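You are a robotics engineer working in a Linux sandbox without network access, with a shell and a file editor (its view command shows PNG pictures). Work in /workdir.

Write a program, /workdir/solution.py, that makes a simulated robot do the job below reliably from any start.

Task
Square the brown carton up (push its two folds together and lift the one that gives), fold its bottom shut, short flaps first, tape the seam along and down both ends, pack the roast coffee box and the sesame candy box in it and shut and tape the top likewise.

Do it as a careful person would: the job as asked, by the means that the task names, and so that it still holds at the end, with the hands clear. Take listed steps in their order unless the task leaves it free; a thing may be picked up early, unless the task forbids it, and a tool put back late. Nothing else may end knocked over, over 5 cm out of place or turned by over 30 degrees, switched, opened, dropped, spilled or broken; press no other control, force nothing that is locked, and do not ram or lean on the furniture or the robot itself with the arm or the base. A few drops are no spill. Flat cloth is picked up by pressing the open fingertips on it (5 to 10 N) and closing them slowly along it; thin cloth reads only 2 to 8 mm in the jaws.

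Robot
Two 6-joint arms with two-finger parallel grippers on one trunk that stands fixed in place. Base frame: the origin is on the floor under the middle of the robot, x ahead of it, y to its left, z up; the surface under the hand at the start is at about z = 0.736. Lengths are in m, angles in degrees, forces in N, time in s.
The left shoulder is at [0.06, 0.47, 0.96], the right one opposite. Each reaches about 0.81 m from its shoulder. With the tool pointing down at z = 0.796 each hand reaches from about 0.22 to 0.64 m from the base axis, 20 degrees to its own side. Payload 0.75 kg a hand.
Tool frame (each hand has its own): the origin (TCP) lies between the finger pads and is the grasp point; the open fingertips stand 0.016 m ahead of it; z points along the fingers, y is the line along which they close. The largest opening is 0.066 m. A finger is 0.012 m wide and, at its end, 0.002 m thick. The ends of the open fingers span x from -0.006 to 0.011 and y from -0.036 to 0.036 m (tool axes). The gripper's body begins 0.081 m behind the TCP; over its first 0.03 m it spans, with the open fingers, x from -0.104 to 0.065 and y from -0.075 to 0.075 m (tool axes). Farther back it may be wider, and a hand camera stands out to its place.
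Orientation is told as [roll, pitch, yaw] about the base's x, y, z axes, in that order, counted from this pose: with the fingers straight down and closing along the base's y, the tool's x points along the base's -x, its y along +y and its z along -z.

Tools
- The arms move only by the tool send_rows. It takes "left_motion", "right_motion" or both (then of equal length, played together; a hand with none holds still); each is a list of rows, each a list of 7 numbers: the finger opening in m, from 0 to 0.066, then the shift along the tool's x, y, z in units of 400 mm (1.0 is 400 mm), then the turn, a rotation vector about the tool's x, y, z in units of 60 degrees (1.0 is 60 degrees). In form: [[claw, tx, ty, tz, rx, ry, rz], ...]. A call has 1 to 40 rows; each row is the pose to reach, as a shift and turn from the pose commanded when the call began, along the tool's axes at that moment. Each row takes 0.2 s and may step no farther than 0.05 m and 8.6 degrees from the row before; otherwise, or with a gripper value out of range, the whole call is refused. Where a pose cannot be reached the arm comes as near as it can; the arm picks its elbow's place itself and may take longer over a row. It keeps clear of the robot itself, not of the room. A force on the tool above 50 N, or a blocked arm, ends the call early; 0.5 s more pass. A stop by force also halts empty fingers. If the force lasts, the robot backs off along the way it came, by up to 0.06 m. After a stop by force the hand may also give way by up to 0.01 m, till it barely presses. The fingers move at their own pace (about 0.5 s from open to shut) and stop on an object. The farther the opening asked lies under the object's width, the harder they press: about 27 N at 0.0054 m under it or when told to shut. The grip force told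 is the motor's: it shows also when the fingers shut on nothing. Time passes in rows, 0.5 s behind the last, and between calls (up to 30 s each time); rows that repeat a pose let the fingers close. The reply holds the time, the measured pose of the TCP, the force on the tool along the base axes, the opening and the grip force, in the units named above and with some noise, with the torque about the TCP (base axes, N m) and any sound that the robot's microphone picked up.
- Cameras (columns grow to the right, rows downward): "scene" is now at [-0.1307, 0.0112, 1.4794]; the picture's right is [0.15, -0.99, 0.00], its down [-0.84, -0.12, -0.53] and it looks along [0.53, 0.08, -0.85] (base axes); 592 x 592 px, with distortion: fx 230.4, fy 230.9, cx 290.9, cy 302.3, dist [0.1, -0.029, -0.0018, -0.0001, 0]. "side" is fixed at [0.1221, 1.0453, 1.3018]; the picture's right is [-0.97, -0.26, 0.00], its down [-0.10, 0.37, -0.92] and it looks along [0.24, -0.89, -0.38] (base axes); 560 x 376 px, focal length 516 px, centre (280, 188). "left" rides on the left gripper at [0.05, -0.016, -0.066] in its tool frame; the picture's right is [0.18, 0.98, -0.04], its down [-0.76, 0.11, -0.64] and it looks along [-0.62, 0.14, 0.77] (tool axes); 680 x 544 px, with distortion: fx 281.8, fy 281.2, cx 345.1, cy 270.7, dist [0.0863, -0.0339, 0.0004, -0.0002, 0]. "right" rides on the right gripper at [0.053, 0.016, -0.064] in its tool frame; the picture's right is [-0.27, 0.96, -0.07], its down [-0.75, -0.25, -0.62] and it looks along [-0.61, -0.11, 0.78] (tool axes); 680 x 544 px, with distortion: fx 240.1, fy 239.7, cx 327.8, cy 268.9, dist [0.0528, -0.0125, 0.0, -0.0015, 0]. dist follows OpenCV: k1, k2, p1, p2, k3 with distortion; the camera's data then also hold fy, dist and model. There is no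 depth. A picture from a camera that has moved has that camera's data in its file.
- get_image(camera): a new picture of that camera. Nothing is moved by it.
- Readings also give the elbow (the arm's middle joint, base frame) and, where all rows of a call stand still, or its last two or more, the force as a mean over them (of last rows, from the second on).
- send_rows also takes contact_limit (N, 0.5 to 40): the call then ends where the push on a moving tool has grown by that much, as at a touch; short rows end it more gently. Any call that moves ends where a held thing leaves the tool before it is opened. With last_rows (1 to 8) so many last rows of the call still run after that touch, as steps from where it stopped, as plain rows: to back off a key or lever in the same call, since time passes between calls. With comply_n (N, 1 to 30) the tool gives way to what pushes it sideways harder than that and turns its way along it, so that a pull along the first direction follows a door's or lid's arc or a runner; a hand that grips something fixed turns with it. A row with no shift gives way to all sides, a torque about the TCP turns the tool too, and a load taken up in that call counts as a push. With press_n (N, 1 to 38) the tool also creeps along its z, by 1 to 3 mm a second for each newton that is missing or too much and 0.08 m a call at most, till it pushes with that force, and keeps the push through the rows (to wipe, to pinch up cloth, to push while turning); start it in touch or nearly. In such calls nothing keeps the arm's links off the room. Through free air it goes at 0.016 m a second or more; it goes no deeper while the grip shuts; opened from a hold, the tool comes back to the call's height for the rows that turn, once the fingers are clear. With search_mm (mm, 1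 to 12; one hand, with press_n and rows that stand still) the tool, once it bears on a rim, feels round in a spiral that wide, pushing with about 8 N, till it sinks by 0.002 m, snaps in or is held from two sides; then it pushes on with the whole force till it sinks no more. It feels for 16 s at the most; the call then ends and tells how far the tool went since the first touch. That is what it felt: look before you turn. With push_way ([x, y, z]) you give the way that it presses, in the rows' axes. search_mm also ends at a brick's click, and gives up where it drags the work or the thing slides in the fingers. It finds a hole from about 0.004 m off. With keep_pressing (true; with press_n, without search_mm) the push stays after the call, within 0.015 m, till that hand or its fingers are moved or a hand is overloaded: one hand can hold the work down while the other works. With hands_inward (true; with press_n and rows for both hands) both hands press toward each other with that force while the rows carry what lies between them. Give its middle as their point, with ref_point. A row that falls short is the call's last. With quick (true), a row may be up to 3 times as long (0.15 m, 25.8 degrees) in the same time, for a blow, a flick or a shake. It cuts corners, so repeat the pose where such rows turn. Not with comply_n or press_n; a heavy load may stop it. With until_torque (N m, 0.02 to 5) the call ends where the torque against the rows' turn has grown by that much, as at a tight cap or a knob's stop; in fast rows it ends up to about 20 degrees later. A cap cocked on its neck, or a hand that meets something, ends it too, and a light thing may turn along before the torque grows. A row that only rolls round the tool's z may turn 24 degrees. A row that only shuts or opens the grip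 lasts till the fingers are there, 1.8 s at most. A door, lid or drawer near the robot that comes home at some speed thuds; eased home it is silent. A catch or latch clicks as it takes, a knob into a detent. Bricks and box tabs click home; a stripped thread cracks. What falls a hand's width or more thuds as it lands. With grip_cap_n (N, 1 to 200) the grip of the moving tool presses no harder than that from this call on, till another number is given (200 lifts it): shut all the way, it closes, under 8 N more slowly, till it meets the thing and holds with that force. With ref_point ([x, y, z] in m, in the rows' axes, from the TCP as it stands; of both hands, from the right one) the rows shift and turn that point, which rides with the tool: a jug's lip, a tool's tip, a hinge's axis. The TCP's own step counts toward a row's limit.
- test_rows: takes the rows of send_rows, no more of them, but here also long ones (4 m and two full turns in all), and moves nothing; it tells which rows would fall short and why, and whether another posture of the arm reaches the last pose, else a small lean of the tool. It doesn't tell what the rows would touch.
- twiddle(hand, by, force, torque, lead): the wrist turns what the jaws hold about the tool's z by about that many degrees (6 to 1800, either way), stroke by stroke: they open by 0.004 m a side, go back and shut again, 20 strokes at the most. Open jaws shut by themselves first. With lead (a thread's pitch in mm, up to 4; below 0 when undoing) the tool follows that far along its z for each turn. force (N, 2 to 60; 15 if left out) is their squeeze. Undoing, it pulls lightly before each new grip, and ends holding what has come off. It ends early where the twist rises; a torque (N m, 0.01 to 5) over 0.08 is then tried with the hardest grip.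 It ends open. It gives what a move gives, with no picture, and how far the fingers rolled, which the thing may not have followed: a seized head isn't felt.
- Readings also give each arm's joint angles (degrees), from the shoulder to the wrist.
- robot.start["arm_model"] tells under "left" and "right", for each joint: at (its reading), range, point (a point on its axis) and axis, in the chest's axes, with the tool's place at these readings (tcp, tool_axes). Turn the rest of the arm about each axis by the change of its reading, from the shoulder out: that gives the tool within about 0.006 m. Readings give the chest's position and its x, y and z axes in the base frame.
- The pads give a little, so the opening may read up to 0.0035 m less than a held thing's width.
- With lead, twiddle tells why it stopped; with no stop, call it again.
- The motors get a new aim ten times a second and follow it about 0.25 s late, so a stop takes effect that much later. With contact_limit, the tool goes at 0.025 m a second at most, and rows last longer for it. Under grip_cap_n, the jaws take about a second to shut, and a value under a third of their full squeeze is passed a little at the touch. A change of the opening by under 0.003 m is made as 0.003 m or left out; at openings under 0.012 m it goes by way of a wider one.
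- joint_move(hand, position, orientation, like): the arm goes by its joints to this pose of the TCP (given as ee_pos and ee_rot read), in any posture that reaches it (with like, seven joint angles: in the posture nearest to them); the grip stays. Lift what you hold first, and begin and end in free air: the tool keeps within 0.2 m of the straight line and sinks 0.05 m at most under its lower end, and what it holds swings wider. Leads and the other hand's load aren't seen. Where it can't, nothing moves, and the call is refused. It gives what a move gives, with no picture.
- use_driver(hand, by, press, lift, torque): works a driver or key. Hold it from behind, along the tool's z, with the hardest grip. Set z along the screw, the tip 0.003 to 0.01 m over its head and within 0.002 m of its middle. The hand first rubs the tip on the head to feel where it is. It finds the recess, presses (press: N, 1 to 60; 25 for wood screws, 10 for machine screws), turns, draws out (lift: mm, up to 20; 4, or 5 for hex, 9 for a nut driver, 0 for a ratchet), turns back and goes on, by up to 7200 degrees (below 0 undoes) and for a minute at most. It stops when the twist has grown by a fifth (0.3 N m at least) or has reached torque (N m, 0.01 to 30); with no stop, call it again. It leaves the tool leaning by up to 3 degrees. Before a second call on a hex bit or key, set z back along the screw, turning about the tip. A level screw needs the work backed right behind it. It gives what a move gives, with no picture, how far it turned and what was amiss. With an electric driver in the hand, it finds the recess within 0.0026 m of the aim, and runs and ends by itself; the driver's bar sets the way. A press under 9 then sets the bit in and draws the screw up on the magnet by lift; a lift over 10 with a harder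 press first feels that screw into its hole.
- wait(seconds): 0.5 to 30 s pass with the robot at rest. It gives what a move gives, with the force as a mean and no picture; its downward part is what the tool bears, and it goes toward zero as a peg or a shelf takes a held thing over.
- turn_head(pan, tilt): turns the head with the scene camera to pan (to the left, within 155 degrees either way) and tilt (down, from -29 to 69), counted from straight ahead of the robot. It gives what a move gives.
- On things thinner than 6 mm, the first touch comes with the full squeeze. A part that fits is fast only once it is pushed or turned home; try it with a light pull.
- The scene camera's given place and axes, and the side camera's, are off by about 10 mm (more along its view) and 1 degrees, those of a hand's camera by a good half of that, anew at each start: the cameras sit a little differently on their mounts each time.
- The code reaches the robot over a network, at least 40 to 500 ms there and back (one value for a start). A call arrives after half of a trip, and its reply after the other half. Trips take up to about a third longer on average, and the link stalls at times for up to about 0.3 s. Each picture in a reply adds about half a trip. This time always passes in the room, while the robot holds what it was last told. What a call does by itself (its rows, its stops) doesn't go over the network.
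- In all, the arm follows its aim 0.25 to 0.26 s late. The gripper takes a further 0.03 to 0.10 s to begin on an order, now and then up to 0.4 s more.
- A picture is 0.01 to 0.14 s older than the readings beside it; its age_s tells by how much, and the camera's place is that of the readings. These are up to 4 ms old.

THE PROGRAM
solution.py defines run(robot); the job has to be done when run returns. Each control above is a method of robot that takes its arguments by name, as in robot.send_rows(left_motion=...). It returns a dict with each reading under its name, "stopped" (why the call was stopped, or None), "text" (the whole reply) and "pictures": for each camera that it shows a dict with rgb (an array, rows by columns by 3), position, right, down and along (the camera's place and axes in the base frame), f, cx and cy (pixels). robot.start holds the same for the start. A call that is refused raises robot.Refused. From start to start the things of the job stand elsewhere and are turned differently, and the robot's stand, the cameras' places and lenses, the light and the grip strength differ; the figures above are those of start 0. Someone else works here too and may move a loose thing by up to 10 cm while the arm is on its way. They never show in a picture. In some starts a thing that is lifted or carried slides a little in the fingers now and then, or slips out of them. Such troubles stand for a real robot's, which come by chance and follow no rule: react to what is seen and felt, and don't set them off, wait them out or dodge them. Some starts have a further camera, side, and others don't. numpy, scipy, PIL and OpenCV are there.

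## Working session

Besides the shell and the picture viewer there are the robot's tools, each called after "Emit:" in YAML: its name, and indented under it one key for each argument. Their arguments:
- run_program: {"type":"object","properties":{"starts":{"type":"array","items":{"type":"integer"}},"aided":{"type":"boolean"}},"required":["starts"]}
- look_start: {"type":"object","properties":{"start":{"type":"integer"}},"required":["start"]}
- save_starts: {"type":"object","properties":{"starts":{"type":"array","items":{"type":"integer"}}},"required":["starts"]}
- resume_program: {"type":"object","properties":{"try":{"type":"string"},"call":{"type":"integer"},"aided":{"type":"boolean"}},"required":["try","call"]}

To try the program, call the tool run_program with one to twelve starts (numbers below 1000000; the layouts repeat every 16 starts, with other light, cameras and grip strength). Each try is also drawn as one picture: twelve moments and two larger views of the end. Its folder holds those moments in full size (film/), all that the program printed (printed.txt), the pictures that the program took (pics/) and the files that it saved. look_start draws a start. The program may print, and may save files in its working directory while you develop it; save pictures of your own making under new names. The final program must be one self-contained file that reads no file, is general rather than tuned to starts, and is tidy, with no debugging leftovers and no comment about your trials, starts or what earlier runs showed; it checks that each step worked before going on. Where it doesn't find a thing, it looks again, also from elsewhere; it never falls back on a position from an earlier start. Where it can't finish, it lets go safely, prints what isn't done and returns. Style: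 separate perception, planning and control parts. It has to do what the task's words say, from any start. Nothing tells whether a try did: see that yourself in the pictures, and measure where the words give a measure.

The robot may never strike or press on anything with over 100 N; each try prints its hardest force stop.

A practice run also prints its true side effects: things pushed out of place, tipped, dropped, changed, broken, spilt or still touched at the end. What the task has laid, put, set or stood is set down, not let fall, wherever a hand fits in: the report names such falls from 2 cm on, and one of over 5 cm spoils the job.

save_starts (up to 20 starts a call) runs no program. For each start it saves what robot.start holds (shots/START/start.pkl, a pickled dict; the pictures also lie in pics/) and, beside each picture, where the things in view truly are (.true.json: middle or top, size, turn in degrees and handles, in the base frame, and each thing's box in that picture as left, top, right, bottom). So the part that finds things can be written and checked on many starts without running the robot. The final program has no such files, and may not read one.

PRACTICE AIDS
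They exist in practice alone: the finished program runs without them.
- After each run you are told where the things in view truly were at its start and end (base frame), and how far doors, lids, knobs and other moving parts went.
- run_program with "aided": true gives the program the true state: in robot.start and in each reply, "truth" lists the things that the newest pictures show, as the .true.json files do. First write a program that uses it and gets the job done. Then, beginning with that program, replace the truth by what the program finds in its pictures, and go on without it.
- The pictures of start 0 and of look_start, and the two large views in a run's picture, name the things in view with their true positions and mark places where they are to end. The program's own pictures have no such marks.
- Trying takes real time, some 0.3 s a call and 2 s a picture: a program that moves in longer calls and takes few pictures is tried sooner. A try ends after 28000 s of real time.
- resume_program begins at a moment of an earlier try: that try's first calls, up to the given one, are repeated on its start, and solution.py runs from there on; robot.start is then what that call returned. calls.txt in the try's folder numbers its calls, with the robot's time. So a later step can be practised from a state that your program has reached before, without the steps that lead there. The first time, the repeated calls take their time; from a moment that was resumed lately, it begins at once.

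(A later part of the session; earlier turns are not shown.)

```bash
cd /workdir && cat dev/steps.py
```

```text
from ctl import *
zt=0.7427
def st(g,tag): scene(g,tag); print(tag,g.n,g.angles(),brief(g.thing('brown carton')),g.L.force.round().astype(int),g.R.force.round().astype(int),g.err())
def lean(S,p,a,b,x): return S@tip(p,(-np.tan(np.radians(a)),-np.tan(np.radians(b)),-1),x=x)@shift(-0.0025)
def pinch(S,th,s,p,y=0.01): return S@shift(s*0.11)@turn_z(th-90)@frame((s*0.002,y,0.087),(0,-sin(p),-cos(p)),x=-Y)
def lying(C,th): return C@shift(0.075*cos(th),0,0.004+0.075*sin(th))@turn_x(90)
def open_up(g,C):
    u=C[:3,0]
    def K(s,x,z,t): return C@tip((x,0,z),(-s*sin(t),0,-cos(t)),x=-Y)@shift(-0.0025)
    def A(th,d=0,t=38): return K(1,0.11+0.15*cos(th)+0.0016+d,0.004+0.15*sin(th)-0.0012+0.0025*sin(th),t)
    g.jump('left',K(-1,-0.13,0.06,38)); g.jump('right',K(1,0.28,0.06,38))
    g.go(K(-1,-0.125,0.003,38),A(2,0.012),speed=0.06,lg=0,rg=0)
    g.go(K(-1,-0.1116,0.003,38),A(2),speed=0.03)
    g.go(lf=5*u,rf=-5*u); g.go(right=shift(0,0,0.02)@A(2),speed=0.03)
    for F in(11,14,17,20,24):
        g.go(lf=F*u,rf=-F*u)
        if g.thing('brown carton back wall')['now']<176: break
    g.go(K(-1,-0.1116,0.004,44),[A(t) for t in(20,30,40)],speed=0.04,lf=6*u,rf=-6*u)
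    g.go(right=[A(th,0,45) for th in(50,60,70,80,88)],speed=0.06,lf=1*u,rf=-1*u); g.go(rf=-6*Z)
    g.go([K(-1,-0.14,0.01,44),K(-1,-0.2,0.15,60)],speed=0.12,lf=0*u,lg=0.045); st(g,'pressed')
    T=pinch(lying(C,88),88,-1,28)
    g.jump('left',shift(0,0.1,0.03)@T@shift(0,0,-0.08)); g.go([T@shift(0,0,-0.08),T],speed=0.1); g.go(lg=0,hold=2)
    g.go([pinch(lying(C,t),t,-1,28) for t in(80,72)],[A(t,0,45) for t in(80,72)],rf=0*Z,speed=0.05)
    g.go(right=shift(0,-0.08,0.04)@g.R.aim); st(g,'roff'); T=pinch(lying(C,72),72,1,38)
    g.jump('right',shift(0,-0.1,0.03)@T@shift(0,0,-0.08)); g.go(right=[T@shift(0,0,-0.08),T],speed=0.1,rg=0.045); g.go(rg=0,hold=2); st(g,'pinched')
def stand_up(g,C,x=0.37,yaw=-25):
    def both(W,p=(28,38),**k): g.go([pinch(S,th,-1,p[0]) for S,th in W],[pinch(S,th,1,p[1]) for S,th in W],**k)
    A=lying(C,72); B=shift(0.355,0,zt+0.127)@turn_z(-80)
    both([(shift(0,0,z)@blend(A,B,f),72) for f,z in((0.05,0.03),(0.3,0.055),(0.6,0.05),(0.85,0.035),(1,0.015))],speed=0.1); both([(B,72)],speed=0.04); st(g,'down')
    g.go(rg=0.014,hold=2); both([(B,72)],(28,-25)); g.go(rg=0,hold=2); p=(28,-25); up=shift(0,0,0.006)
    E=shift(x,0,zt+0.127); st(g,'pivot')
    both([(up@B,72),(up@E@turn_z(-75),100),(up@E@turn_z(-72),126)],p); g.wait(15); st(g,'over')
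    both([(up@E@turn_z(-50),105),(up@E@turn_z(yaw),90),(E@turn_z(yaw),90)],p,speed=0.08); st(g,'yawed'); g.save('yawed')
    g.go(lg=0.04,rg=0.04,hold=3); st(g,'free')
    return E@turn_z(yaw)
def fold(g,S):
    """S at long hinge height; both short flaps pinched"""
    def Ls(a,r,v=0.0): return lean(S,(-0.112+0.034+r*sin(a)-0.003*cos(a),v,-0.004+r*cos(a)+0.003*sin(a)),0,12,-Y)
    def Rs(a,r,v=-0.01): return lean(S,(0.112-r*sin(a)+0.004*cos(a),v,-0.004+r*cos(a)+0.004*sin(a)),20+a/20,-45+a/4,-Y)
    g.go(rg=0.03,hold=1); g.go(right=shift(0,0,0.06)@g.R.aim); g.go(right=shift(0,0,0.05)@Rs(-15,0.05),rg=0)
    g.firm(right=[Rs(a,0.05-a/7500) for a in(-15,10,30,50,70,90,105,112)],speed=0.05); st(g,'far')
    g.go(lg=0.02,hold=1); g.go(Ls(-10,0.045),lg=0.066,speed=0.05)
    g.firm([Ls(a,0.045) for a in(10,30,50,70,90,100)],speed=0.05); st(g,'shorts'); g.save('shorts',S=S)
def fold2(g,S):
    def Rs(a,r,v=-0.01): return lean(S,(0.112-r*sin(a)+0.004*cos(a),v,-0.004+r*cos(a)+0.004*sin(a)),20+a/20,-45+a/4,-Y)
    g.firm(lean(S,(0,0.015,-0.011),0,16,-Y),speed=0.03,again=1); st(g,'centred'); g.ease('right')
    g.go(right=[Rs(95,0.035),shift(0,0,0.03)@Rs(85,0.02),lean(S,(0.14,-0.04,0.09),15,-45,-Y),lean(S,(0.1,-0.16,0.09),10,-55,-Y)],speed=0.08); st(g,'taken')
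    def Rl(b,r=0.058): return lean(S,(0.015,-0.077+r*sin(b)-0.005*cos(b),r*cos(b)+0.007*sin(b)),0,-55,-Y)
    g.go(right=[Rl(-65,0.08),Rl(-45),Rl(-25)],speed=0.06); g.firm(g.L.aim,[Rl(-12),Rl(-2)],speed=0.04,most=6); g.save('wedged',S=S)
def fold3(g,S):
    def Rl(b,r=0.058): return lean(S,(0.03,-0.077+0.005+r*sin(b)-0.005*cos(b),r*cos(b)+0.007*sin(b)),0,-55+b/9,-Y)
    W=g.L.aim; v=S[:3,1]
    g.go(W,Rl(6),lf=-2*v,rf=2*v-2*Z)
    g.firm(W,[Rl(b) for b in(12,20,30,45,60)],speed=0.04,most=6); st(g,'long60')
    g.firm(W,[Rl(75,0.055),Rl(90,0.052)],speed=0.04,most=6,lf=0*Z,rf=-4*Z); st(g,'long90')
    g.ease(keep=1); g.go(lf=0*Z,rf=-14*Z); st(g,'eased')
    g.go([lean(S,(0,0.02,0.04),0,16,-Y),lean(S,(-0.04,0.04,0.1),-10,22,-Y)],lg=0.04,speed=0.08); st(g,'leftout'); g.save('one',S=S)
    def Ll(b,r): return lean(S,(-0.05,0.077+0.004-r*sin(b)+0.002*cos(b)-0.033,r*cos(b)+0.005*sin(b)),-35,0,-X)
    g.go(shift(0,0,0.05)@Ll(-20,0.055),lg=0.066,turn=35); g.go(Ll(-20,0.055))
    g.firm([Ll(b,0.055) for b in(-2,8,18,30,45)],speed=0.05,most=7); st(g,'second45')
    g.firm([Ll(60,0.052),Ll(75,0.048),Ll(90,0.044)],speed=0.05,most=9); st(g,'second90'); g.ease(keep=1); g.go(lf=-22*Z); st(g,'both')
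    g.go(right=shift(0,-0.1,0.05)@g.R.aim,rf=0*Z); st(g,'held')
ROLLER=np.array([0.1405,-0.051,0.029]); RR=0.0122
def gun(p,d,phi):
    d=unit(d); return frame(p,np.cross(Z,d),x=-(cos(phi)*Z+sin(phi)*d))@shift(*-ROLLER)
def turn_over(g,C,F=10):
    """C: frame on the table under the centre"""
    v=C[:3,1]
    def J(s,a,z=0.09,out=0):
        if s<0: return C@frame((0,-0.079-out,z-0.003),Y,x=-Z)@turn_y(28)@shift(0.003,0,-0.016)
        return C@shift(0,0,z)@turn_y(a)@frame((0,s*(0.079+out),0),-s*Y,x=-s*X)@shift(-0.001,0,-0.016)
    for h,s in(('left',1),('right',-1)):
        T=J(s,0,0.17,0.05); g.jump(h,T,g.branch(h,[T,J(s,0),J(s,45,.162),J(s,90,.155),J(s,135,.162),J(s,180)]))
    def both(W,**k): g.go([J(1,*w) for w in W],[J(-1,*w) for w in W],**k)
    both([(0,0.092,0.03),(0,0.092)],lg=0.05,rg=0,speed=0.07); st(g,'touch')
    g.go(lf=-F*v,rf=F*v); st(g,'clamp'); g.save('clamp',C=C)
    both([(0,0.115),(20,0.15),(45,0.162),(90,0.155)],speed=0.08); st(g,'a90')
    both([(135,0.162),(160,0.15),(180,0.11)],speed=0.08); st(g,'a180')
    both([(180,0.086)],speed=0.03); st(g,'set'); g.go(lf=0*v,rf=0*v); both([(180,0.09,0.03),(180,0.15,0.05)],speed=0.05); st(g,'turned'); g.save('turned',C=C)
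def splay(g,C):
    def P(s,a,up=0): return C@shift(-s*0.04,s*0.077,0.1025+up)@turn_x(-s*a)@frame((0,0,0.06),(s*sin(16),0,-cos(16)),x=-X)
    g.go(shift(0,0,0.1)@g.L.aim,shift(0,0,0.1)@g.R.aim,lg=0.04,rg=0.04)
    g.jump('left',shift(0,0.06,0)@P(1,0,0.07)); g.jump('right',shift(0,-0.06,0)@P(-1,0,0.07))
    g.go([P(1,0,0.05),P(1,0)],[P(-1,0,0.05),P(-1,0)],speed=0.08); g.go(lg=0,rg=0,hold=2); st(g,'pinched')
    g.go([P(1,a/3) for a in(25,50,78)],[P(-1,a) for a in(25,50,78)],speed=0.08); st(g,'bent'); g.wait(8); st(g,'waited')
    g.go([P(1,a/3) for a in(60,42)],[P(-1,a) for a in(60,42)],speed=0.08); g.go(lg=0.03,rg=0.03,hold=2)
    g.go(g.L.aim@shift(0,0,-0.07),g.R.aim@shift(0,0,-0.1)); st(g,'splayed')
def pack(g,C,name,u,B):
    t=truth(1)[name]; h=t['size'][2]; w=t['size'][1]; print(t['size'])
    H=frame((-0.022,0,h-0.006),(-sin(15),0,-cos(15)),x=X); up=lambda z:shift(0,0,z)
    g.go(lg=0.066); g.jump('left',up(0.12)@B@H); g.go(B@H,speed=0.1); g.go(lg=0,hold=5,grip_cap_n=10); print(g.L.gap); g.go(up(0.2)@B@H)
    def D(u,z,v=0): return C@shift(u,v,0.008+z)@turn_z(90)@H
    g.jump('left',D(0,0.2,0.08)); g.go(D(0,0.19)); st(g,'above'); shot(g,'left','above'+name[0]); g.go([D(0,0.06),D(u,0.05),D(u,0)],speed=0.06); st(g,'in'+name[0]); print(g.thing(name))
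    g.go(lg=min(0.066,w+0.012),hold=2); g.go(lg=g.L.grip,grip_cap_n=200); g.go([D(u,0.035),D(0,0.05),D(0,0.19)],speed=0.08); shot(g,'left','out'+name[0]); g.go(D(0,0.2,0.08))
def take_gun(g,N):
    R=g.R; t=42; H=frame((-0.044,-0.0175,0.022),(sin(t),0,-cos(t)),x=X); T=N@H
    g.go(rg=0.05); g.jump('right',shift(0,0,0.05)@T@shift(0,0,-0.1),near=np.array([0,20,130,160,28,7.]))
    g.go(right=[T@shift(0,0,-0.06),T],speed=0.07); g.go(rg=0,hold=4)
    R.weight=4.1; R.com=apply(inverse(H),(0.005,0,0.027)); R.point=apply(inverse(H),ROLLER)
    g.go(right=shift(0,0,0.03)@T,speed=0.04)
    q0=R.qa.copy(); g.sweep('right',[np.r_[q0[0],-10,130,q0[3:]],np.r_[q0[0],-20,100,34,59,-49]]); gunrel(g,H,'qm')
    H=inverse(shift(.002-.035,-.001,.029)@turn_y(7.3)@shift(.035,0,-.029))@H; R.point=apply(inverse(H),ROLLER); return H
def tape(g,S,H,end=58,down=0.05):
    u=S[:3,0]; R=g.R; P=lambda x,z,phi:S@gun((x,0.003,z),-X,phi)@H
    def at(): return apply(inverse(S)@R.pose,R.point)
    e=0.114+RR
    g.go(right=[shift(-0.03,-0.1,0)@P(0.145,-0.02,0),P(0.145,-down,0)],speed=0.1); g.go(right=P(e,-down,0),speed=0.04); g.go(rf=-6*u)
    for z in(-0.035,-0.02,0): g.go(right=P(e,z,0),speed=0.03)
    for z in(0.004,0.008,0.012,0.016):
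        g.go(right=P(e,z,0),rf=-4*u,speed=0.03)
        if at()[0]<0.105: break
    g.go(right=P(min(0.105,at()[0]),RR,0),rf=-8*Z); st(g,'edge')
    g.go(right=P(0.06,RR,0),speed=0.03); g.go(right=P(0.02,RR,5),speed=0.03,rf=-12*Z)
    g.go(lf=0*Z); g.go(shift(0,0,0.03)@g.L.aim); st(g,'lifted')
    A=lambda z:lean(S,(-0.02,0.06,z),0,42,Y)
    g.go(S@shift(0,0.13,0.02)@inverse(S)@g.L.aim,lg=0); g.jump('left',A(0.05)@shift(0,0,-0.03)); g.go([A(0.02),A(0.003)],speed=0.06); g.go(lf=-25*Z)
    for x,phi in((-0.03,25),(-0.08,45),(-0.11,end)): g.go(right=P(x,RR,phi),speed=0.04,rf=-6*Z)
    g.go(right=P(-e,0.004,end),rf=-2*Z,speed=0.03); g.go(right=P(-e,-0.004,end),rf=4*u,speed=0.03)
    for z in(-0.02,-0.035,-down): g.go(right=P(-e,z,end),rf=6*u,speed=0.03)
    st(g,'down')
    for phi in(45,40,35,30):
        r=g.go(right=P(-e,-down,phi),rf=4*u,speed=0.03)
        if 'snap' in (r.get('heard') or ''): break
    g.go(right=[P(-0.15,-down+0.01,phi),P(-0.16,0.04,phi)],rf=0*u,speed=0.05); g.go(right=shift(0,-0.25,0.05)@R.aim); st(g,'away')
def side(S,b,s,L,u=0.06,head=12):
    """right finger's lower side on the right long flap's edge, s from the tip"""
    E=(u,-0.077+0.0765*sin(b)-0.002*cos(b),0.0765*cos(b)+0.002*sin(b))
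    return S@shift(*E)@turn_z(head)@frame((0,0,0),(0,sin(L),-cos(L)),y=-X)@shift(-0.008-0.3125*max(s,0),0,s-0.016)
def face(S,b,r,L,u=0.06,head=12):
    E=(u,-0.077+r*sin(b)-0.002*cos(b),r*cos(b)+0.002*sin(b))
    return S@shift(*E)@turn_z(head)@frame((0,0,0),(0,sin(L),-cos(L)),y=-X)@shift(-0.008 if L+b>90 else 0.003,0,-0.016)
def shut(g,S,splayed=False):
    u,v=S[:3,0],S[:3,1]
    def Ls(a,r,v=0.008): return lean(S,(-0.112+r*sin(a)-0.003*cos(a),v,-0.004+r*cos(a)+0.003*sin(a)),-min(26,a/2+5),10,-Y)@shift(0,-0.033)
    def Rs(a,r,v=-0.015): return lean(S,(0.112-r*sin(a)+0.003*cos(a),v,-0.004+r*cos(a)+0.003*sin(a)),24,-45+a/4,-Y)@shift(0,-0.026)
    g.go(lf=-10*Z)
    if splayed:
        g.go(rg=0); g.jump('right',shift(0,0,0.06)@face(S,-50,0.14,75)); g.go(right=[face(S,-70,0.1,75),face(S,-55,0.066,75),face(S,-35,0.064,75)],speed=0.08)
        g.firm(g.L.aim,[face(S,b,0.064,75) for b in(-20,-5,8)],speed=0.05,most=5); g.ease(); g.go(right=[face(S,-25,0.07,75),face(S,-20,0.12,65)]); st(g,'unsplayed')
    g.go(right=shift(0,0,0.06)@Rs(-15,0.055),rg=0.05); g.go(right=Rs(-12,0.055))
    g.firm(right=[Rs(a,0.055-a/9000) for a in(10,30,50,70,86,99)],speed=0.05,again=1); st(g,'far'); g.ease('right',keep=1)
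    g.go(lf=0*Z); g.go(lg=0.02,hold=1); g.go(Ls(-10,0.055),lg=0.066,speed=0.05)
    g.firm([Ls(a,0.055-a/12000) for a in(10,30,50,70,90,100)],g.R.aim,speed=0.05); st(g,'shorts')
    W=lean(S,(0.048,0.017,-0.008),-24,10,-Y)@shift(0,0.033); g.firm([Ls(98,0.075),W],g.R.aim,speed=0.04,again=1); st(g,'centred'); g.ease('right'); g.save('centred',S=S)
    g.go(right=[shift(0,0,0.05)@g.R.aim,lean(S,(0.14,-0.04,0.11),15,-45,-Y)],rf=0*Z,speed=0.08); g.go(right=shift(0,0,0.025)@side(S,0,0.04,100),rg=0); st(g,'taken')
    g.go(right=side(S,0,0.04,100),speed=0.04); g.go(rf=-5*Z+2*v)
    g.firm(W,[side(S,b,s,L) for b,s,L in((10,.035,97),(22,.028,92),(35,.016,85),(48,.002,80))],speed=0.05,most=7); st(g,'long55')
    g.firm(W,[face(S,62,0.068,70),face(S,76,0.064,60),face(S,90,0.06,50)],speed=0.05,most=7,rf=-6*Z); st(g,'long90')
    g.ease(); g.go(rf=-25*Z); st(g,'eased')
    g.go([lean(S,(0,0.02,0.04),0,16,-Y),lean(S,(-0.04,0.04,0.1),-10,22,-Y)],lg=0.04,speed=0.08); g.save('one',S=S)
    def Ll(b,r): return lean(S,(-0.06,0.077+0.004-r*sin(b)+0.002*cos(b)-0.033,r*cos(b)+0.005*sin(b)),-35,0,-X)
    g.go(shift(0,0,0.05)@Ll(-25,0.06),lg=0.066,turn=35); g.go(Ll(-25,0.06))
    g.firm([Ll(b,0.06) for b in(-2,8,18,30,45)],speed=0.05,most=7); st(g,'second45')
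    g.firm([Ll(60,0.055),Ll(75,0.05),Ll(90,0.046)],speed=0.05,most=9); st(g,'second90'); g.ease(); g.go(lf=-28*Z); st(g,'both')
    g.go(rf=0*Z); g.go(right=shift(0,-0.1,0.05)@g.R.aim); st(g,'held')
```

```bash
cd /workdir && cat dev/ctl.py && cat src/a_geometry.py
```

```text
"""experimental control layer"""
import sys; sys.path.insert(0,'/workdir/src')
from a_geometry import *
import pickle
np.set_printoptions(precision=3,suppress=True,linewidth=200)
COMP=np.array([0.9,0.3,0.3,1.1,0.5,4])
SAG=np.array([.75,.165,.2,.8,.35,2.5]); F0=np.array([.25,.06,.28,.15,.1,.37]); F1=np.array([.1,.107,.11,.15,.05,0])
class Arm:
    def __init__(s,name,start,cal):
        s.name=name; s.kin=Kinematics(start['arm_model'][name],start['chest position'])
        s.trunk=cal['trunk']; s.off=cal[name]['off']; s.camfix=cal[name]['cam']
        s.sag=np.array([0,0.16,0.22,0.8,0.4,0]); s.fric=np.array([.2,.7,.5,.1,.1,.37]); s.way=np.zeros(6)
        s.read(start); s.cmd=s.kin.tool(s.q); s.qc=s.q.copy(); s.qa=s.q.copy(); s.grip=min(0.066,start[name+'_finger_gap']); s.bias=np.zeros(6); s.push=np.zeros(3)
    weight=0; com=np.zeros(3); point=np.zeros(3)
    def order(s,q,way,F):
        J=s.kin.jacobian(q); R=s.kin.tool(q)[:3,:3]; W=-s.weight*Z; own=s.kin.weight_torques(q); own[5]=0
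        load=own+J.T@(np.r_[W,np.cross(R@s.com,W)]-np.r_[F,np.cross(R@s.point,F)])
        return q-SAG*load+(F0+F1*abs(load))*way+s.bias
    def read(s,r):
        n=s.name; qr=np.delete(r[n+'_joint angles'],2); s.q=qr
        s.gap=r[n+'_finger_gap']; s.force=np.array(r[n+'_ft_force']); s.torque=np.array(r[n+'_ft_torque'])
    def true(s,q): return s.trunk@s.kin.tool(q+s.off)
    @property
    def pose(s): return s.true(s.q)
    @property
    def aim(s): return s.true(s.qa)
    def solve(s,T,near=None):
        q=s.kin.solve(inverse(s.trunk)@T,None if near is None else near+s.off)
        if q is None: raise Failure(f'{s.name} cannot reach {T[:3,3]} z={T[:3,2]}')
        return q-s.off
class Rig:
    def __init__(s,robot,cal,start=None):
        s.robot=robot; s.arms={h:Arm(h,start or robot.start,cal) for h in HANDS}; s.L=s.arms['left']; s.R=s.arms['right']; s.log=[]; s.n=0; s.truth=robot.start.get('truth')
    def save(s,name,**extra):
        pickle.dump((s.arms,s.n,extra),open(f'state_{name}.pkl','wb')); print('SAVED',name,'call',s.n)
    def load(s,f):
        s.arms,s.n,extra=pickle.load(open(f,'rb')); s.L=s.arms['left']; s.R=s.arms['right']; return extra
    def call(s,name,**kw):
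        r=getattr(s.robot,name)(**kw); s.n+=1; s.truth=r.get('truth')
        if 'left_ee_pos' in r:
            for a in s.arms.values(): a.read(r); s.log.append((s.n,a.name,a.qc.copy(),a.qa.copy(),a.q.copy(),a.way.copy(),a.force,a.torque))
            ex={k:v for k,v in r.items() if not k.startswith(('stopped in','left_','right_','chest','head','left joints','right joints')) and k not in('stops so far','text','time_s','truth','pictures') and v}
            if ex: print('  !',s.n,ex)
        return r
    def pic(s,*cams):
        return [s.call('get_image',camera=c)['pictures'][c] for c in cams]
    def wait(s,t=0.5): return s.call('wait',seconds=t)
    def thing(s,name):
        t=[t for t in s.truth if t['name']==name]; return t[0] if t else None
    def angles(s): return ' '.join(f"{''.join(w[0] for w in t['name'].split()[2:])}={t['now']:.0f}" for t in sorted(s.truth,key=lambda t:t['name']) if 'now' in t)
    def jump(s,h,T,near=None):
        a=s.arms[h]; q=a.solve(T,near); way=np.where(abs(q-a.qa)>0.05,np.sign(q-a.qa),a.way); qc=a.order(q,way,0*Z); C=a.kin.tool(qc)
        a.qa,a.qc,a.way,a.cmd=q,qc,way,C; a.push=np.zeros(3)
        return s.call('joint_move',hand=h,position=C[:3,3].tolist(),orientation=told_angles(C).tolist(),like=np.insert(qc,2,0).tolist())
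    def play(s,paths,**kw):
        """paths: hand -> list of (pose, grip), one per row"""
        n=max(len(p) for p in paths.values()); plan={}
        for h,p in paths.items():
            a=s.arms[h]; p=list(p)+[p[-1]]*(n-len(p)); q=a.qa; way=a.way; out=[]
            for T,g,F in p:
                q2=a.solve(T,q); way=np.clip(way+(q2-q)/0.15,-1,1); q=q2
                a.push=F; out.append((q,a.order(q,way,F),way,g))
            plan[h]=out
        for i in range(0,n,40):
            rows={}
            for h,out in plan.items():
                a=s.arms[h]; inv=inverse(a.cmd); R=[]
                for q,qc,way,g in out[i:i+40]:
                    C=a.kin.tool(qc); d=inv@C
                    R.append([float(g)]+(d[:3,3]/0.4).tolist()+(Rotation.from_matrix(d[:3,:3]).as_rotvec(degrees=True)/60).tolist())
                rows[h+'_motion']=R; a.qa,a.qc,a.way,a.cmd,a.grip=q,qc,way,C,g
            r=s.call('send_rows',**rows,**kw)
            if r['stopped']:
                for h in HANDS:
                    a=s.arms[h]; a.qa=a.q.copy(); a.qc=a.q.copy(); a.cmd=read_pose(r[h+'_ee_pos'],r[h+'_ee_rot']); a.push=np.zeros(3)
                return r
        return r
    def seg(s,A,B,speed=0.15,turn=25):
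        return max(1,int(np.ceil(max(norm(B[:3,3]-A[:3,3])/(speed*0.2),norm(rotation_between(A,B))/(turn*0.2))-1e-6)))
    def go(s,left=None,right=None,speed=0.12,turn=25,lg=None,rg=None,hold=0,lf=None,rf=None,**kw):
        W={h:(w if isinstance(w,list) else [w]) for h,w in(('left',left),('right',right)) if w is not None}
        G={'left':lg,'right':rg}; F={'left':lf,'right':rf}
        for h in HANDS:
            if (G[h] is not None or F[h] is not None) and h not in W: W[h]=[s.arms[h].aim]
        n=max(len(w) for w in W.values()); W={h:[s.arms[h].aim]+w+[w[-1]]*(n-len(w)) for h,w in W.items()}; P={h:[] for h in W}
        for i in range(n):
            k=max(s.seg(w[i],w[i+1],speed,turn) for w in W.values())
            for h,w in W.items(): P[h]+=[(blend(w[i],w[i+1],(j+1)/k),s.arms[h].grip if G[h] is None else G[h]) for j in range(k)]
        for h in P:
            f0=getattr(s.arms[h],'push',np.zeros(3)); f1=f0 if F[h] is None else np.array(F[h],float); m=max(1,int(norm(f1-f0)/3)); P[h]+=[P[h][-1]]*(m-len(P[h]))
            P[h]=[(T,g,f0+(f1-f0)*min(1,(i+1)/m)) for i,(T,g) in enumerate(P[h])]
        return s.play({h:p+[p[-1]]*hold for h,p in P.items()},**kw)
    def firm(s,left=None,right=None,most=8,again=0,**kw):
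        """one call a waypoint, making up for the joints' give"""
        W={h:(w if isinstance(w,list) else [w]) for h,w in(('left',left),('right',right)) if w is not None}
        for i in range(max(len(w) for w in W.values())+again):
            s.go(**{h:w[min(i,len(w)-1)] for h,w in W.items()},**kw)
            for h in W:
                a=s.arms[h]; b=a.bias+0.8*(a.qa-a.q); F=np.linalg.lstsq(a.kin.jacobian(a.q)[:3].T,b/COMP,rcond=None)[0]; a.bias=b*min(1,most/(norm(F)+1e-9))
    def sweep(s,h,Q,rate=6,speed=0.2):
        a=s.arms[h]; q0=a.qa; P=[]
        for q in Q:
            F=[a.true(q0+(q-q0)*i/10) for i in range(11)]; n=10*max(max(norm(rotation_between(A,B))/rate,norm((A-B)[:3,3])/(speed*.2)) for A,B in zip(F,F[1:])); n=int(max(n,abs(q-q0).max()/8))+1
            P+=[(a.true(q0+(q-q0)*(i+1)/n),a.grip,0*Z) for i in range(n)]; q0=q
        return s.play({h:P})
    def branch(s,h,W):
        a=s.arms[h]; sv=a.kin.limits; a.kin.limits=sv*0+[-999,999]; q=a.solve(W[0]); best=[]
        for q0 in(q,np.r_[q[:3],wrap(q[3]+180),-q[4],wrap(q[5]+180)]):
            Q=[a.solve(W[0],q0)]
            for A,B in zip(W,W[1:]):
                for i in range(12): Q.append(a.solve(blend(A,B,(i+1)/12),Q[-1]))
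            Q=np.array(Q); best.append((min((Q-sv[:,0])[:,3:].min(),(sv[:,1]-Q)[:,3:].min()),Q[0].tolist()))
        a.kin.limits=sv; sys.stderr.write(f'{h} {[(round(m),np.round(q).tolist()) for m,q in best]}\n'); return np.array(max(best)[1])
    def ease(s,*hands,keep=0):
        for h in hands or HANDS:
            a=s.arms[h]; a.push=a.push+np.linalg.lstsq(a.kin.jacobian(a.q)[:3].T,a.bias/COMP,rcond=None)[0]*keep; a.bias=np.zeros(6)
    def err(s): return ' '.join(f"{h[0]}e{((a.pose-a.aim)[:3,3]*1e3).round().astype(int)}" for h,a in s.arms.items())
    def tell(s,tag=''):
        print(tag,s.n,'|',' | '.join(f"{h[0]} p{a.pose[:3,3]} e{((a.pose-a.aim)[:3,3]*1e3).round(0)} F{a.force.round(0)} g{a.gap*1e3:.1f}" for h,a in s.arms.items()),'|',s.angles())
def tip(p,z,x=None,y=None): return frame(p,z,x,y)@shift(0,0,-0.016)

def begin(robot,k=1,state=None):
    g=Rig(robot,pickle.load(open(f'/workdir/dev/cal{k}.pkl','rb')),pickle.load(open(f'/workdir/shots/{k}/start.pkl','rb')))
    g.x=g.load('/workdir/runs/'+state) if state else {}
    import atexit; atexit.register(lambda:pickle.dump(g.log,open('log.pkl','wb')))
    return g
def brief(t): return t and (t['centre'],t['yaw'],t.get('tilt'))
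def campose(p):
    R=np.c_[p['right'],p['down'],p['along']]; u,_,v=np.linalg.svd(R); return pose(p['position'],u@v)
def shot(g,h,name):
    """picture with true camera pose saved"""
    p=g.pic(h)[0]; a=g.arms[h]; T=a.pose@a.camfix
    p=dict(p,position=T[:3,3],right=T[:3,0],down=T[:3,1],along=T[:3,2],tool=a.pose,truth=g.truth)
    pickle.dump(p,open(f'shot_{name}.pkl','wb')); cv2.imwrite(f'shot_{name}.png',p['rgb'][:,:,::-1]); return p
def look(g,h,cam,target,up,name=None,v=(-0.3,0,1)):
    a=g.arms[h]; R=frame((0,0,0),np.array(target)-cam,x=np.array(up,float))@frame((0,0,0),v,x=X).T
    T=shift(*cam)@R@shift(-0.052,0.016 if h=='left' else -0.016,0.065); g.jump(h,T)
    if name: return shot(g,h,name)
def scene(g,name,cam='scene'):
    p=g.pic(cam)[0]; pickle.dump(dict(p,truth=g.truth),open(f'shot_{name}.pkl','wb')); cv2.imwrite(f'shot_{name}.png',p['rgb'][:,:,::-1]); return p
def gunrel(g,H,tag=''):
    """H: tool pose in gun frame"""
    g.pic('scene'); t=g.thing('red tape gun')
    if not t: g.pic('right'); t=g.thing('red tape gun')
    I=H@inverse(g.R.pose); c=apply(I,t['centre'])-[0,0,0.029]; h=apply(I,t['handles'][0])-[-0.094,-0.017,0.029]
    print(tag,g.n,'gun dev centre',(c*1e3).round(0),'handle',(h*1e3).round(0),'tilt',t['tilt'],'F',g.R.force.round(1),'T',g.R.torque.round(2),'gap',round(g.R.gap*1e3,1),'dq',(g.R.q-g.R.qa).round(1))
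def standing(g,zt=0.7427):
    """upside-down carton from truth: frame at centre on table (x along front wall), theta, corners"""
    g.pic('scene'); t=g.thing('brown carton'); w=g.thing('brown carton left wall') or g.thing('brown carton right wall'); th=w['now']
    F=shift(*t['centre'][:2],zt)@turn_z(t['yaw'])@shift(0,0.002); e=0.15*np.array([cos(th),sin(th),0])
    return F@shift(*e/2),th,apply(F,[-0.11*X,0.11*X,0.11*X+e,-0.11*X+e])
def flap(g,name):
    """hinge frame: x inward, z up"""
    t=g.thing('brown carton '+name+' flap'); a=unit(t['axis']); p=np.array(t['pivot']); p=p+a*((t['centre']-p)@a)
    return frame(p,Z,x=np.cross(a,Z))
def onflap(F,ang,r,out=0.006,y=0): return apply(F@turn_y(ang),(-out,y,r))
def truth(k):
    import json,glob
    return {t['name']:t for f in sorted(glob.glob(f'/workdir/shots/{k}/pics/*.true.json')) for t in json.load(open(f))['things']}
import cv2
import numpy as np
from scipy.ndimage import map_coordinates
from scipy.optimize import least_squares
from scipy.spatial.transform import Rotation

# ----------------------------------------------------------------------------
# Geometry: poses are 4x4 matrices, lengths in metres, angles in degrees
# ----------------------------------------------------------------------------

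X, Y, Z = np.eye(3)
HANDS = ("left", "right")
TOOL_DOWN = np.diag([-1.0, 1.0, -1.0])


def sin(angle):
    return np.sin(np.radians(angle))


def cos(angle):
    return np.cos(np.radians(angle))


def atan2(y, x):
    return np.degrees(np.arctan2(y, x))


def acos(value):
    return np.degrees(np.arccos(np.clip(value, -1.0, 1.0)))


def wrap(angle, period=360.0):
    return (angle + period / 2) % period - period / 2


def norm(vector):
    return np.linalg.norm(vector, axis=-1)


def unit(vector):
    vector = np.asarray(vector, float)
    return vector / np.maximum(norm(vector)[..., None], 1e-12)


def pose(position=(0, 0, 0), axes=np.eye(3)):
    matrix = np.eye(4)
    matrix[:3, :3] = axes
    matrix[:3, 3] = position
    return matrix


def shift(x=0.0, y=0.0, z=0.0):
    return pose((x, y, z))


def turn_x(angle):
    c, s = cos(angle), sin(angle)
    return np.array([[1, 0, 0, 0], [0, c, -s, 0], [0, s, c, 0], [0, 0, 0, 1.0]])


def turn_y(angle):
    c, s = cos(angle), sin(angle)
    return np.array([[c, 0, s, 0], [0, 1, 0, 0], [-s, 0, c, 0], [0, 0, 0, 1.0]])


def turn_z(angle):
    c, s = cos(angle), sin(angle)
    return np.array([[c, -s, 0, 0], [s, c, 0, 0], [0, 0, 1, 0], [0, 0, 0, 1.0]])


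def twist(values):
    """The pose of a shift (first three values) and a rotation vector (last three)."""
    return pose(values[:3], cv2.Rodrigues(np.radians(np.asarray(values[3:6], float)))[0])


def inverse(matrix):
    axes = matrix[:3, :3].T
    return pose(-axes @ matrix[:3, 3], axes)


def apply(matrix, points):
    return np.asarray(points, float) @ matrix[:3, :3].T + matrix[:3, 3]


def frame(position, z, x=None, y=None):
    """The pose with this z axis whose x (or y) axis is nearest to the given one."""
    z = unit(z)
    if x is None:
        x = unit(np.cross(y, z))
    y = unit(np.cross(z, x))
    return pose(position, np.c_[np.cross(y, z), y, z])


def rotation_between(a, b):
    """The rotation vector, in world axes, that turns pose a into pose b."""
    return Rotation.from_matrix(b[:3, :3] @ a[:3, :3].T).as_rotvec(degrees=True)


def blend(a, b, share):
    axes = twist(np.r_[0, 0, 0, rotation_between(a, b) * share])[:3, :3] @ a[:3, :3]
    return pose(a[:3, 3] + share * (b[:3, 3] - a[:3, 3]), axes)


def heading(matrix):
    return atan2(matrix[1, 0], matrix[0, 0])


def read_pose(position, angles):
    return pose(position, Rotation.from_euler("xyz", angles, degrees=True).as_matrix() @ TOOL_DOWN)


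def told_angles(matrix):
    return Rotation.from_matrix(matrix[:3, :3] @ TOOL_DOWN).as_euler("xyz", degrees=True)


class Failure(Exception):
    """A step of the job could not be done."""


# ----------------------------------------------------------------------------
# Arm model
# ----------------------------------------------------------------------------

class Kinematics:
    """Six-joint arm with a spherical wrist, with the link lengths that the robot tells."""

    FLANGE = pose(axes=[[0, 0, 1], [0, 1, 0], [-1, 0, 0]])

    def __init__(self, model, chest):
        points = np.array(model["point"])
        self.sign = np.sign(model["axis"][0][2])
        self.shoulder = points[1] + np.round(chest, 3)
        self.limits = np.delete(np.array(model["range"]), 2, axis=0)
        upper = points[3] - points[1]
        self.upper = norm(upper)
        self.crank = atan2(upper @ np.cross(model["axis"][1], Z), upper[2]) - model["at"][1]
        self.fore = norm(points[5] - points[3])
        self.hand = norm(model["tcp"] - points[5])

    def links(self, q):
        """Frames at the shoulder, the elbow, the wrist (before and after its bend) and the tool."""
        shoulder = pose(self.shoulder) @ turn_z(self.sign * q[0]) @ turn_y(q[1] + self.crank - 90)
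        elbow = shoulder @ shift(self.upper) @ turn_y(q[2] - self.crank)
        wrist = elbow @ shift(self.fore) @ turn_x(self.sign * q[3])
        bent = wrist @ turn_y(q[4])
        return shoulder, elbow, wrist, bent, bent @ shift(self.hand) @ turn_x(self.sign * q[5]) @ self.FLANGE

    def tool(self, q):
        return self.links(q)[4]

    def solve(self, tool, near=None):
        """Joint angles within their ranges for a tool pose, or None."""
        wrist = tool[:3, 3] - tool[:3, 2] * self.hand - self.shoulder
        span = norm(wrist)
        if span > self.upper + self.fore - 0.002:
            return None
        waist = atan2(wrist[1], wrist[0])
        lift = acos((self.upper ** 2 + span ** 2 - self.fore ** 2) / (2 * self.upper * span))
        knee = acos((self.upper ** 2 + self.fore ** 2 - span ** 2) / (2 * self.upper * self.fore))
        shoulder = 90 - atan2(wrist[2], norm(wrist[:2])) - lift - self.crank
        elbow = 180 - knee + self.crank
        m = (turn_z(waist) @ turn_y(shoulder + elbow - 90)).T @ tool @ self.FLANGE.T
        roll, bend, spin = atan2(m[1, 0], -m[2, 0]), acos(m[0, 0]), atan2(m[0, 1], m[0, 2])
        options = [np.array([self.sign * waist, shoulder, elbow, wrap(self.sign * (roll + flip)),
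                             bend * cos(flip), wrap(self.sign * (spin + flip))]) for flip in (0, 180)]
        if near is not None:
            q = min(options, key=lambda option: np.abs(wrap(option - near)).sum())
        else:
            q = options[0 if abs(roll) < 125 else 1]
        return q if np.all((q > self.limits[:, 0] + 1) & (q < self.limits[:, 1] - 1)) else None

    def joint_axes(self, links):
        shoulder, elbow, wrist, bent, _ = links
        axes = np.array([self.sign * Z, shoulder[:3, 1], shoulder[:3, 1],
                         self.sign * elbow[:3, 0], wrist[:3, 1], self.sign * bent[:3, 0]])
        return axes, np.array([link[:3, 3] for link in (shoulder, shoulder, elbow, wrist, wrist, wrist)])

    def jacobian(self, q):
        links = self.links(q)
        axes, origins = self.joint_axes(links)
        return np.c_[np.cross(axes, links[4][:3, 3] - origins), axes].T

    def weight_torques(self, q):
        links = self.links(q)
        axes, origins = self.joint_axes(links)
        torques = np.zeros(6)
        for joints, mass, middle in ((2, 0.79, apply(links[0], (0.227, 0, 0))),
                                     (3, 0.73, apply(links[1], (0.187, 0, 0))),
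                                     (6, 0.72, apply(links[4], (-0.008, 0, -0.1)))):
            lever = np.cross(middle - origins[:joints], -9.81 * mass * Z)
            torques[:joints] += (lever * axes[:joints]).sum(axis=1)
        return torques
```

Emit:
resume_program:
  try: "runs/047_start1"
  call: 243
  aided: true

```text
start 1: the program ran to its end; ended at 502 s after 104 calls; force stops 0; side effects: gift carton right top is still touched; gift carton back top is still touched; picture: runs/050_start1/film.png
truly, at the start (base frame, m): brown carton middle [0.355, -0.009, 0.745], turned -109.0 degrees; roast coffee box middle [0.574, 0.076, 0.774], turned 138.0 degrees; brown carton inside top [0.313, 0.005, 0.821], turned -109.0 degrees; sesame candy box middle [0.395, 0.201, 0.764], turned 95.0 degrees; brown carton back wall middle [0.307, -0.152, 0.754], turned to 178.0 degrees (shut 90.0, open 0.0); brown carton back top flap middle [0.392, -0.18, 0.754], turned to 0.0 degrees (shut 90.0, open 0.0); brown carton back bottom flap middle [0.223, -0.123, 0.754], turned to 0.0 degrees (shut 90.0, open 0.0); brown carton front top flap middle [0.439, -0.038, 0.745], turned to 0.0 degrees (shut 90.0, open 0.0); brown carton left wall middle [0.366, 0.024, 0.751], turned to 2.0 degrees (shut 90.0, open 0.0); brown carton front bottom flap middle [0.271, 0.019, 0.745], turned to 0.0 degrees (shut 90.0, open 0.0); brown carton left top flap middle [0.447, -0.003, 0.751], turned to 0.0 degrees (shut 90.0, open 0.0); brown carton left bottom flap middle [0.286, 0.051, 0.751], turned to 0.0 degrees (shut 90.0, open 0.0); red tape gun middle [0.488, -0.407, 0.772], turned 14.0 degrees
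truly, at the end (base frame, m): brown carton middle [0.305, -0.115, 0.795], turned 148.0 degrees; roast coffee box middle [0.364, -0.063, 0.78], turned 59.0 degrees; brown carton inside top [0.346, -0.05, 0.751], turned 148.0 degrees; sesame candy box middle [0.318, -0.033, 0.77], turned 59.0 degrees; brown carton right top flap middle [0.281, -0.008, 0.836], turned to 99.5 degrees (shut 90.0, open 0.0); brown carton back top flap middle [0.386, 0.026, 0.883], turned to -13.1 degrees (shut 90.0, open 0.0); brown carton back wall middle [0.381, 0.018, 0.795], turned to 92.2 degrees (shut 90.0, open 0.0); brown carton left top flap middle [0.405, -0.089, 0.843], turned to 88.3 degrees (shut 90.0, open 0.0); brown carton right wall middle [0.248, 0.011, 0.795], turned to 87.8 degrees (shut 90.0, open 0.0); brown carton right bottom flap middle [0.281, -0.008, 0.748], turned to 89.7 degrees (shut 90.0, open 0.0); brown carton left wall middle [0.438, -0.108, 0.795], turned to 87.8 degrees (shut 90.0, open 0.0); brown carton back bottom flap middle [0.361, -0.014, 0.745], turned to 90.0 degrees (shut 90.0, open 0.0); brown carton front top flap middle [0.318, -0.094, 0.875], turned to 41.5 degrees (shut 90.0, open 0.0); brown carton front bottom flap middle [0.325, -0.083, 0.745], turned to 90.0 degrees (shut 90.0, open 0.0); brown carton left bottom flap middle [0.405, -0.089, 0.748], turned to 89.7 degrees (shut 90.0, open 0.0); red tape gun middle [0.491, -0.409, 0.772], turned 13.0 degrees
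truly, parts that move: brown carton back wall turns from 90 (shut) to 0 (open) degrees: 178 at the start, 92.2 to 178 on the way, 92.2 at the end; brown carton back top flap turns from 90 (shut) to 0 (open) degrees: 0 at the start, -23.1 to 1.5 on the way, -13.1 at the end; brown carton back bottom flap turns from 90 (shut) to 0 (open) degrees: 0 at the start, 0 to 90.2 on the way, 90 at the end; brown carton front top flap turns from 90 (shut) to 0 (open) degrees: 0 at the start, -76.6 to 90 on the way, 41.5 at the end; brown carton left wall turns from 90 (shut) to 0 (open) degrees: 2 at the start, 2 to 87.8 on the way, 87.8 at the end; brown carton front bottom flap turns from 90 (shut) to 0 (open) degrees: 0 at the start, 0 to 90.2 on the way, 90 at the end; brown carton left top flap turns from 90 (shut) to 0 (open) degrees: 0 at the start, -1.1 to 111.3 on the way, 88.3 at the end; brown carton left bottom flap turns from 90 (shut) to 0 (open) degrees: 0 at the start, 0 to 89.9 on the way, 89.7 at the end
0.07, 0.795], 155.0, 90) [-2  2  4] [ 4  3 -2] le[-1  1 -1] re[ 0 -1  0]
{'name': 'roast coffee box', 'centre': [0.409, -0.014, 0.781], 'size': [0.124, 0.054, 0.062], 'yaw': 66.0, 'tilt': 0, 'foot_top_z': [0.75, 0.812]}
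packed 276 bbf=90 btf=-10 bw=92 fbf=90 ftf=-43 lbf=90 ltf=-1 lw=88 rbf=90 rtf=1 rw=88 ([0.351, -0.069, 0.795], 155.0, 90) [ 8 -8  2] [ 4  2 -2] le[1 0 1] re[ 0 -1  0]
SAVED packed call 280
unsplayed 289 bbf=90 btf=-10 bw=92 fbf=90 ftf=-9 lbf=90 ltf=-1 lw=88 rbf=90 rtf=0 rw=88 ([0.352, -0.068, 0.795], 155.0, 90) [-3  5  6] [-1 -1 -4] le[-1  2 -2] re[2 0 2]
far 299 bbf=90 btf=-10 bw=92 fbf=90 ftf=-1 lbf=90 ltf=105 lw=88 rbf=90 rtf=1 rw=88 ([0.351, -0.068, 0.795], 155.0, 90) [-4  5  7] [-4 -6  6] le[-1  2 -1] re[-2  1 -2]
shorts 309 bbf=90 btf=-10 bw=92 fbf=90 ftf=-3 lbf=90 ltf=104 lw=88 rbf=90 rtf=104 rw=88 ([0.352, -0.065, 0.795], 154.0, 90) [ 0 -1  4] [9 3 2] le[1 2 0] re[-1  1 -2]
centred 313 bbf=90 btf=-10 bw=92 fbf=90 ftf=-3 lbf=90 ltf=104 lw=88 rbf=90 rtf=99 rw=88 ([0.348, -0.062, 0.795], 154.0, 90) [-4  5  2] [0 1 1] le[ 0 -1  0] re[-5  4 -1]
SAVED centred call 313
taken 316 bbf=90 btf=-10 bw=92 fbf=90 ftf=-9 lbf=90 ltf=98 lw=88 rbf=90 rtf=96 rw=88 ([0.347, -0.062, 0.795], 154.0, 90) [-5  6  3] [2 0 2] le[ 1 -1  1] re[ 0 -1 -1]
long55 323 bbf=90 btf=-10 bw=92 fbf=90 ftf=16 lbf=90 ltf=97 lw=88 rbf=90 rtf=95 rw=88 ([0.347, -0.062, 0.795], 154.0, 90) [ 0 -2  4] [-4  4 19] le[ 3 -2  2] re[-3 10 25]
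long90 327 bbf=90 btf=-23 bw=92 fbf=90 ftf=84 lbf=90 ltf=99 lw=88 rbf=90 rtf=97 rw=88 ([0.312, -0.099, 0.795], 147.0, 90) [ 0 -8  3] [-3  2  8] le[ -7 -12   4] re[-8  4 -8]
eased 329 bbf=90 btf=-22 bw=92 fbf=90 ftf=89 lbf=90 ltf=107 lw=88 rbf=90 rtf=97 rw=88 ([0.312, -0.098, 0.795], 147.0, 90) [ 0 -6  3] [0 4 7] le[ -6 -11   4] re[ -8   4 -16]
SAVED one call 330
second45 338 bbf=90 btf=-5 bw=92 fbf=90 ftf=88 lbf=90 ltf=111 lw=88 rbf=90 rtf=90 rw=88 ([0.31, -0.106, 0.795], 148.0, 90) [-2  7  1] [-1  1  8] le[0 1 0] re[ -7   2 -18]
second90 342 bbf=90 btf=-6 bw=92 fbf=90 ftf=88 lbf=90 ltf=111 lw=88 rbf=90 rtf=90 rw=88 ([0.31, -0.111, 0.795], 150.0, 90) [1 0 4] [1 1 6] le[-2 -1  1] re[ -7   2 -18]
both 344 bbf=90 btf=-11 bw=92 fbf=90 ftf=88 lbf=90 ltf=111 lw=88 rbf=90 rtf=94 rw=88 ([0.31, -0.111, 0.795], 150.0, 90) [-2  4 26] [0 2 6] le[ 1  6 -3] re[ -7   1 -18]
held 347 bbf=90 btf=-13 bw=92 fbf=90 ftf=42 lbf=90 ltf=88 lw=88 rbf=90 rtf=100 rw=88 ([0.305, -0.115, 0.795], 148.0, 90) [ 0  2 23] [ 5  3 -1] le[ 3  9 -8] re[ 1 -1  3]
SAVED held call 347
```

```bash
cd /workdir && ls runs/050_start1 | head -80 && cat dev/mont.py && CROP=190,170,450,380 python3 dev/mont.py /tmp/m.png 3 500 runs/050_start1/shot_{unsplayed,far,shorts,taken,long55,long90}.png
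```

```text
calls.txt
film
film.png
log.pkl
pics
printed.txt
shot_above.pkl
shot_above.png
shot_abover.pkl
shot_abover.png
shot_aboves.pkl
shot_aboves.png
shot_both.pkl
shot_both.png
shot_centred.pkl
shot_centred.png
shot_eased.pkl
shot_eased.png
shot_far.pkl
shot_far.png
shot_held.pkl
shot_held.png
shot_inr.pkl
shot_inr.png
shot_ins.pkl
shot_ins.png
shot_long55.pkl
shot_long55.png
shot_long90.pkl
shot_long90.png
shot_outr.pkl
shot_outr.png
shot_outs.pkl
shot_outs.png
shot_packed.pkl
shot_packed.png
shot_second45.pkl
shot_second45.png
shot_second90.pkl
shot_second90.png
shot_shorts.pkl
shot_shorts.png
shot_taken.pkl
shot_taken.png
shot_unsplayed.pkl
shot_unsplayed.png
solution.py
state_centred.pkl
state_held.pkl
state_one.pkl
state_packed.pkl
#!/usr/bin/env python3
"""mont.py out cols width files... (suffix :r = rotate 180, :x0,y0,x1,y1 = crop)"""
import sys,cv2,numpy as np,os
out,cols,w=sys.argv[1],int(sys.argv[2]),int(sys.argv[3]); T=[]
crop=os.environ.get('CROP')
for f in sys.argv[4:]:
    parts=f.split(':'); im=cv2.imread(parts[0])
    if crop and len(parts)==1: parts.append(crop)
    for o in parts[1:]:
        if o=='r': im=im[::-1,::-1]
        elif o: x0,y0,x1,y1=map(int,o.split(',')); im=im[y0:y1,x0:x1]
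    s=w/im.shape[1]; im=cv2.resize(im,(w,int(im.shape[0]*s)),interpolation=cv2.INTER_CUBIC if s>1 else cv2.INTER_AREA)
    cv2.putText(im,os.path.basename(parts[0])[:-4],(3,14),0,0.5,(0,0,255),1); T.append(im)
h=max(t.shape[0] for t in T); T=[np.pad(t,((0,h-t.shape[0]),(0,0),(0,0))) for t in T]
while len(T)%cols: T.append(T[0]*0)
cv2.imwrite(out,np.vstack([np.hstack(T[i:i+cols]) for i in range(0,len(T),cols)]))
```

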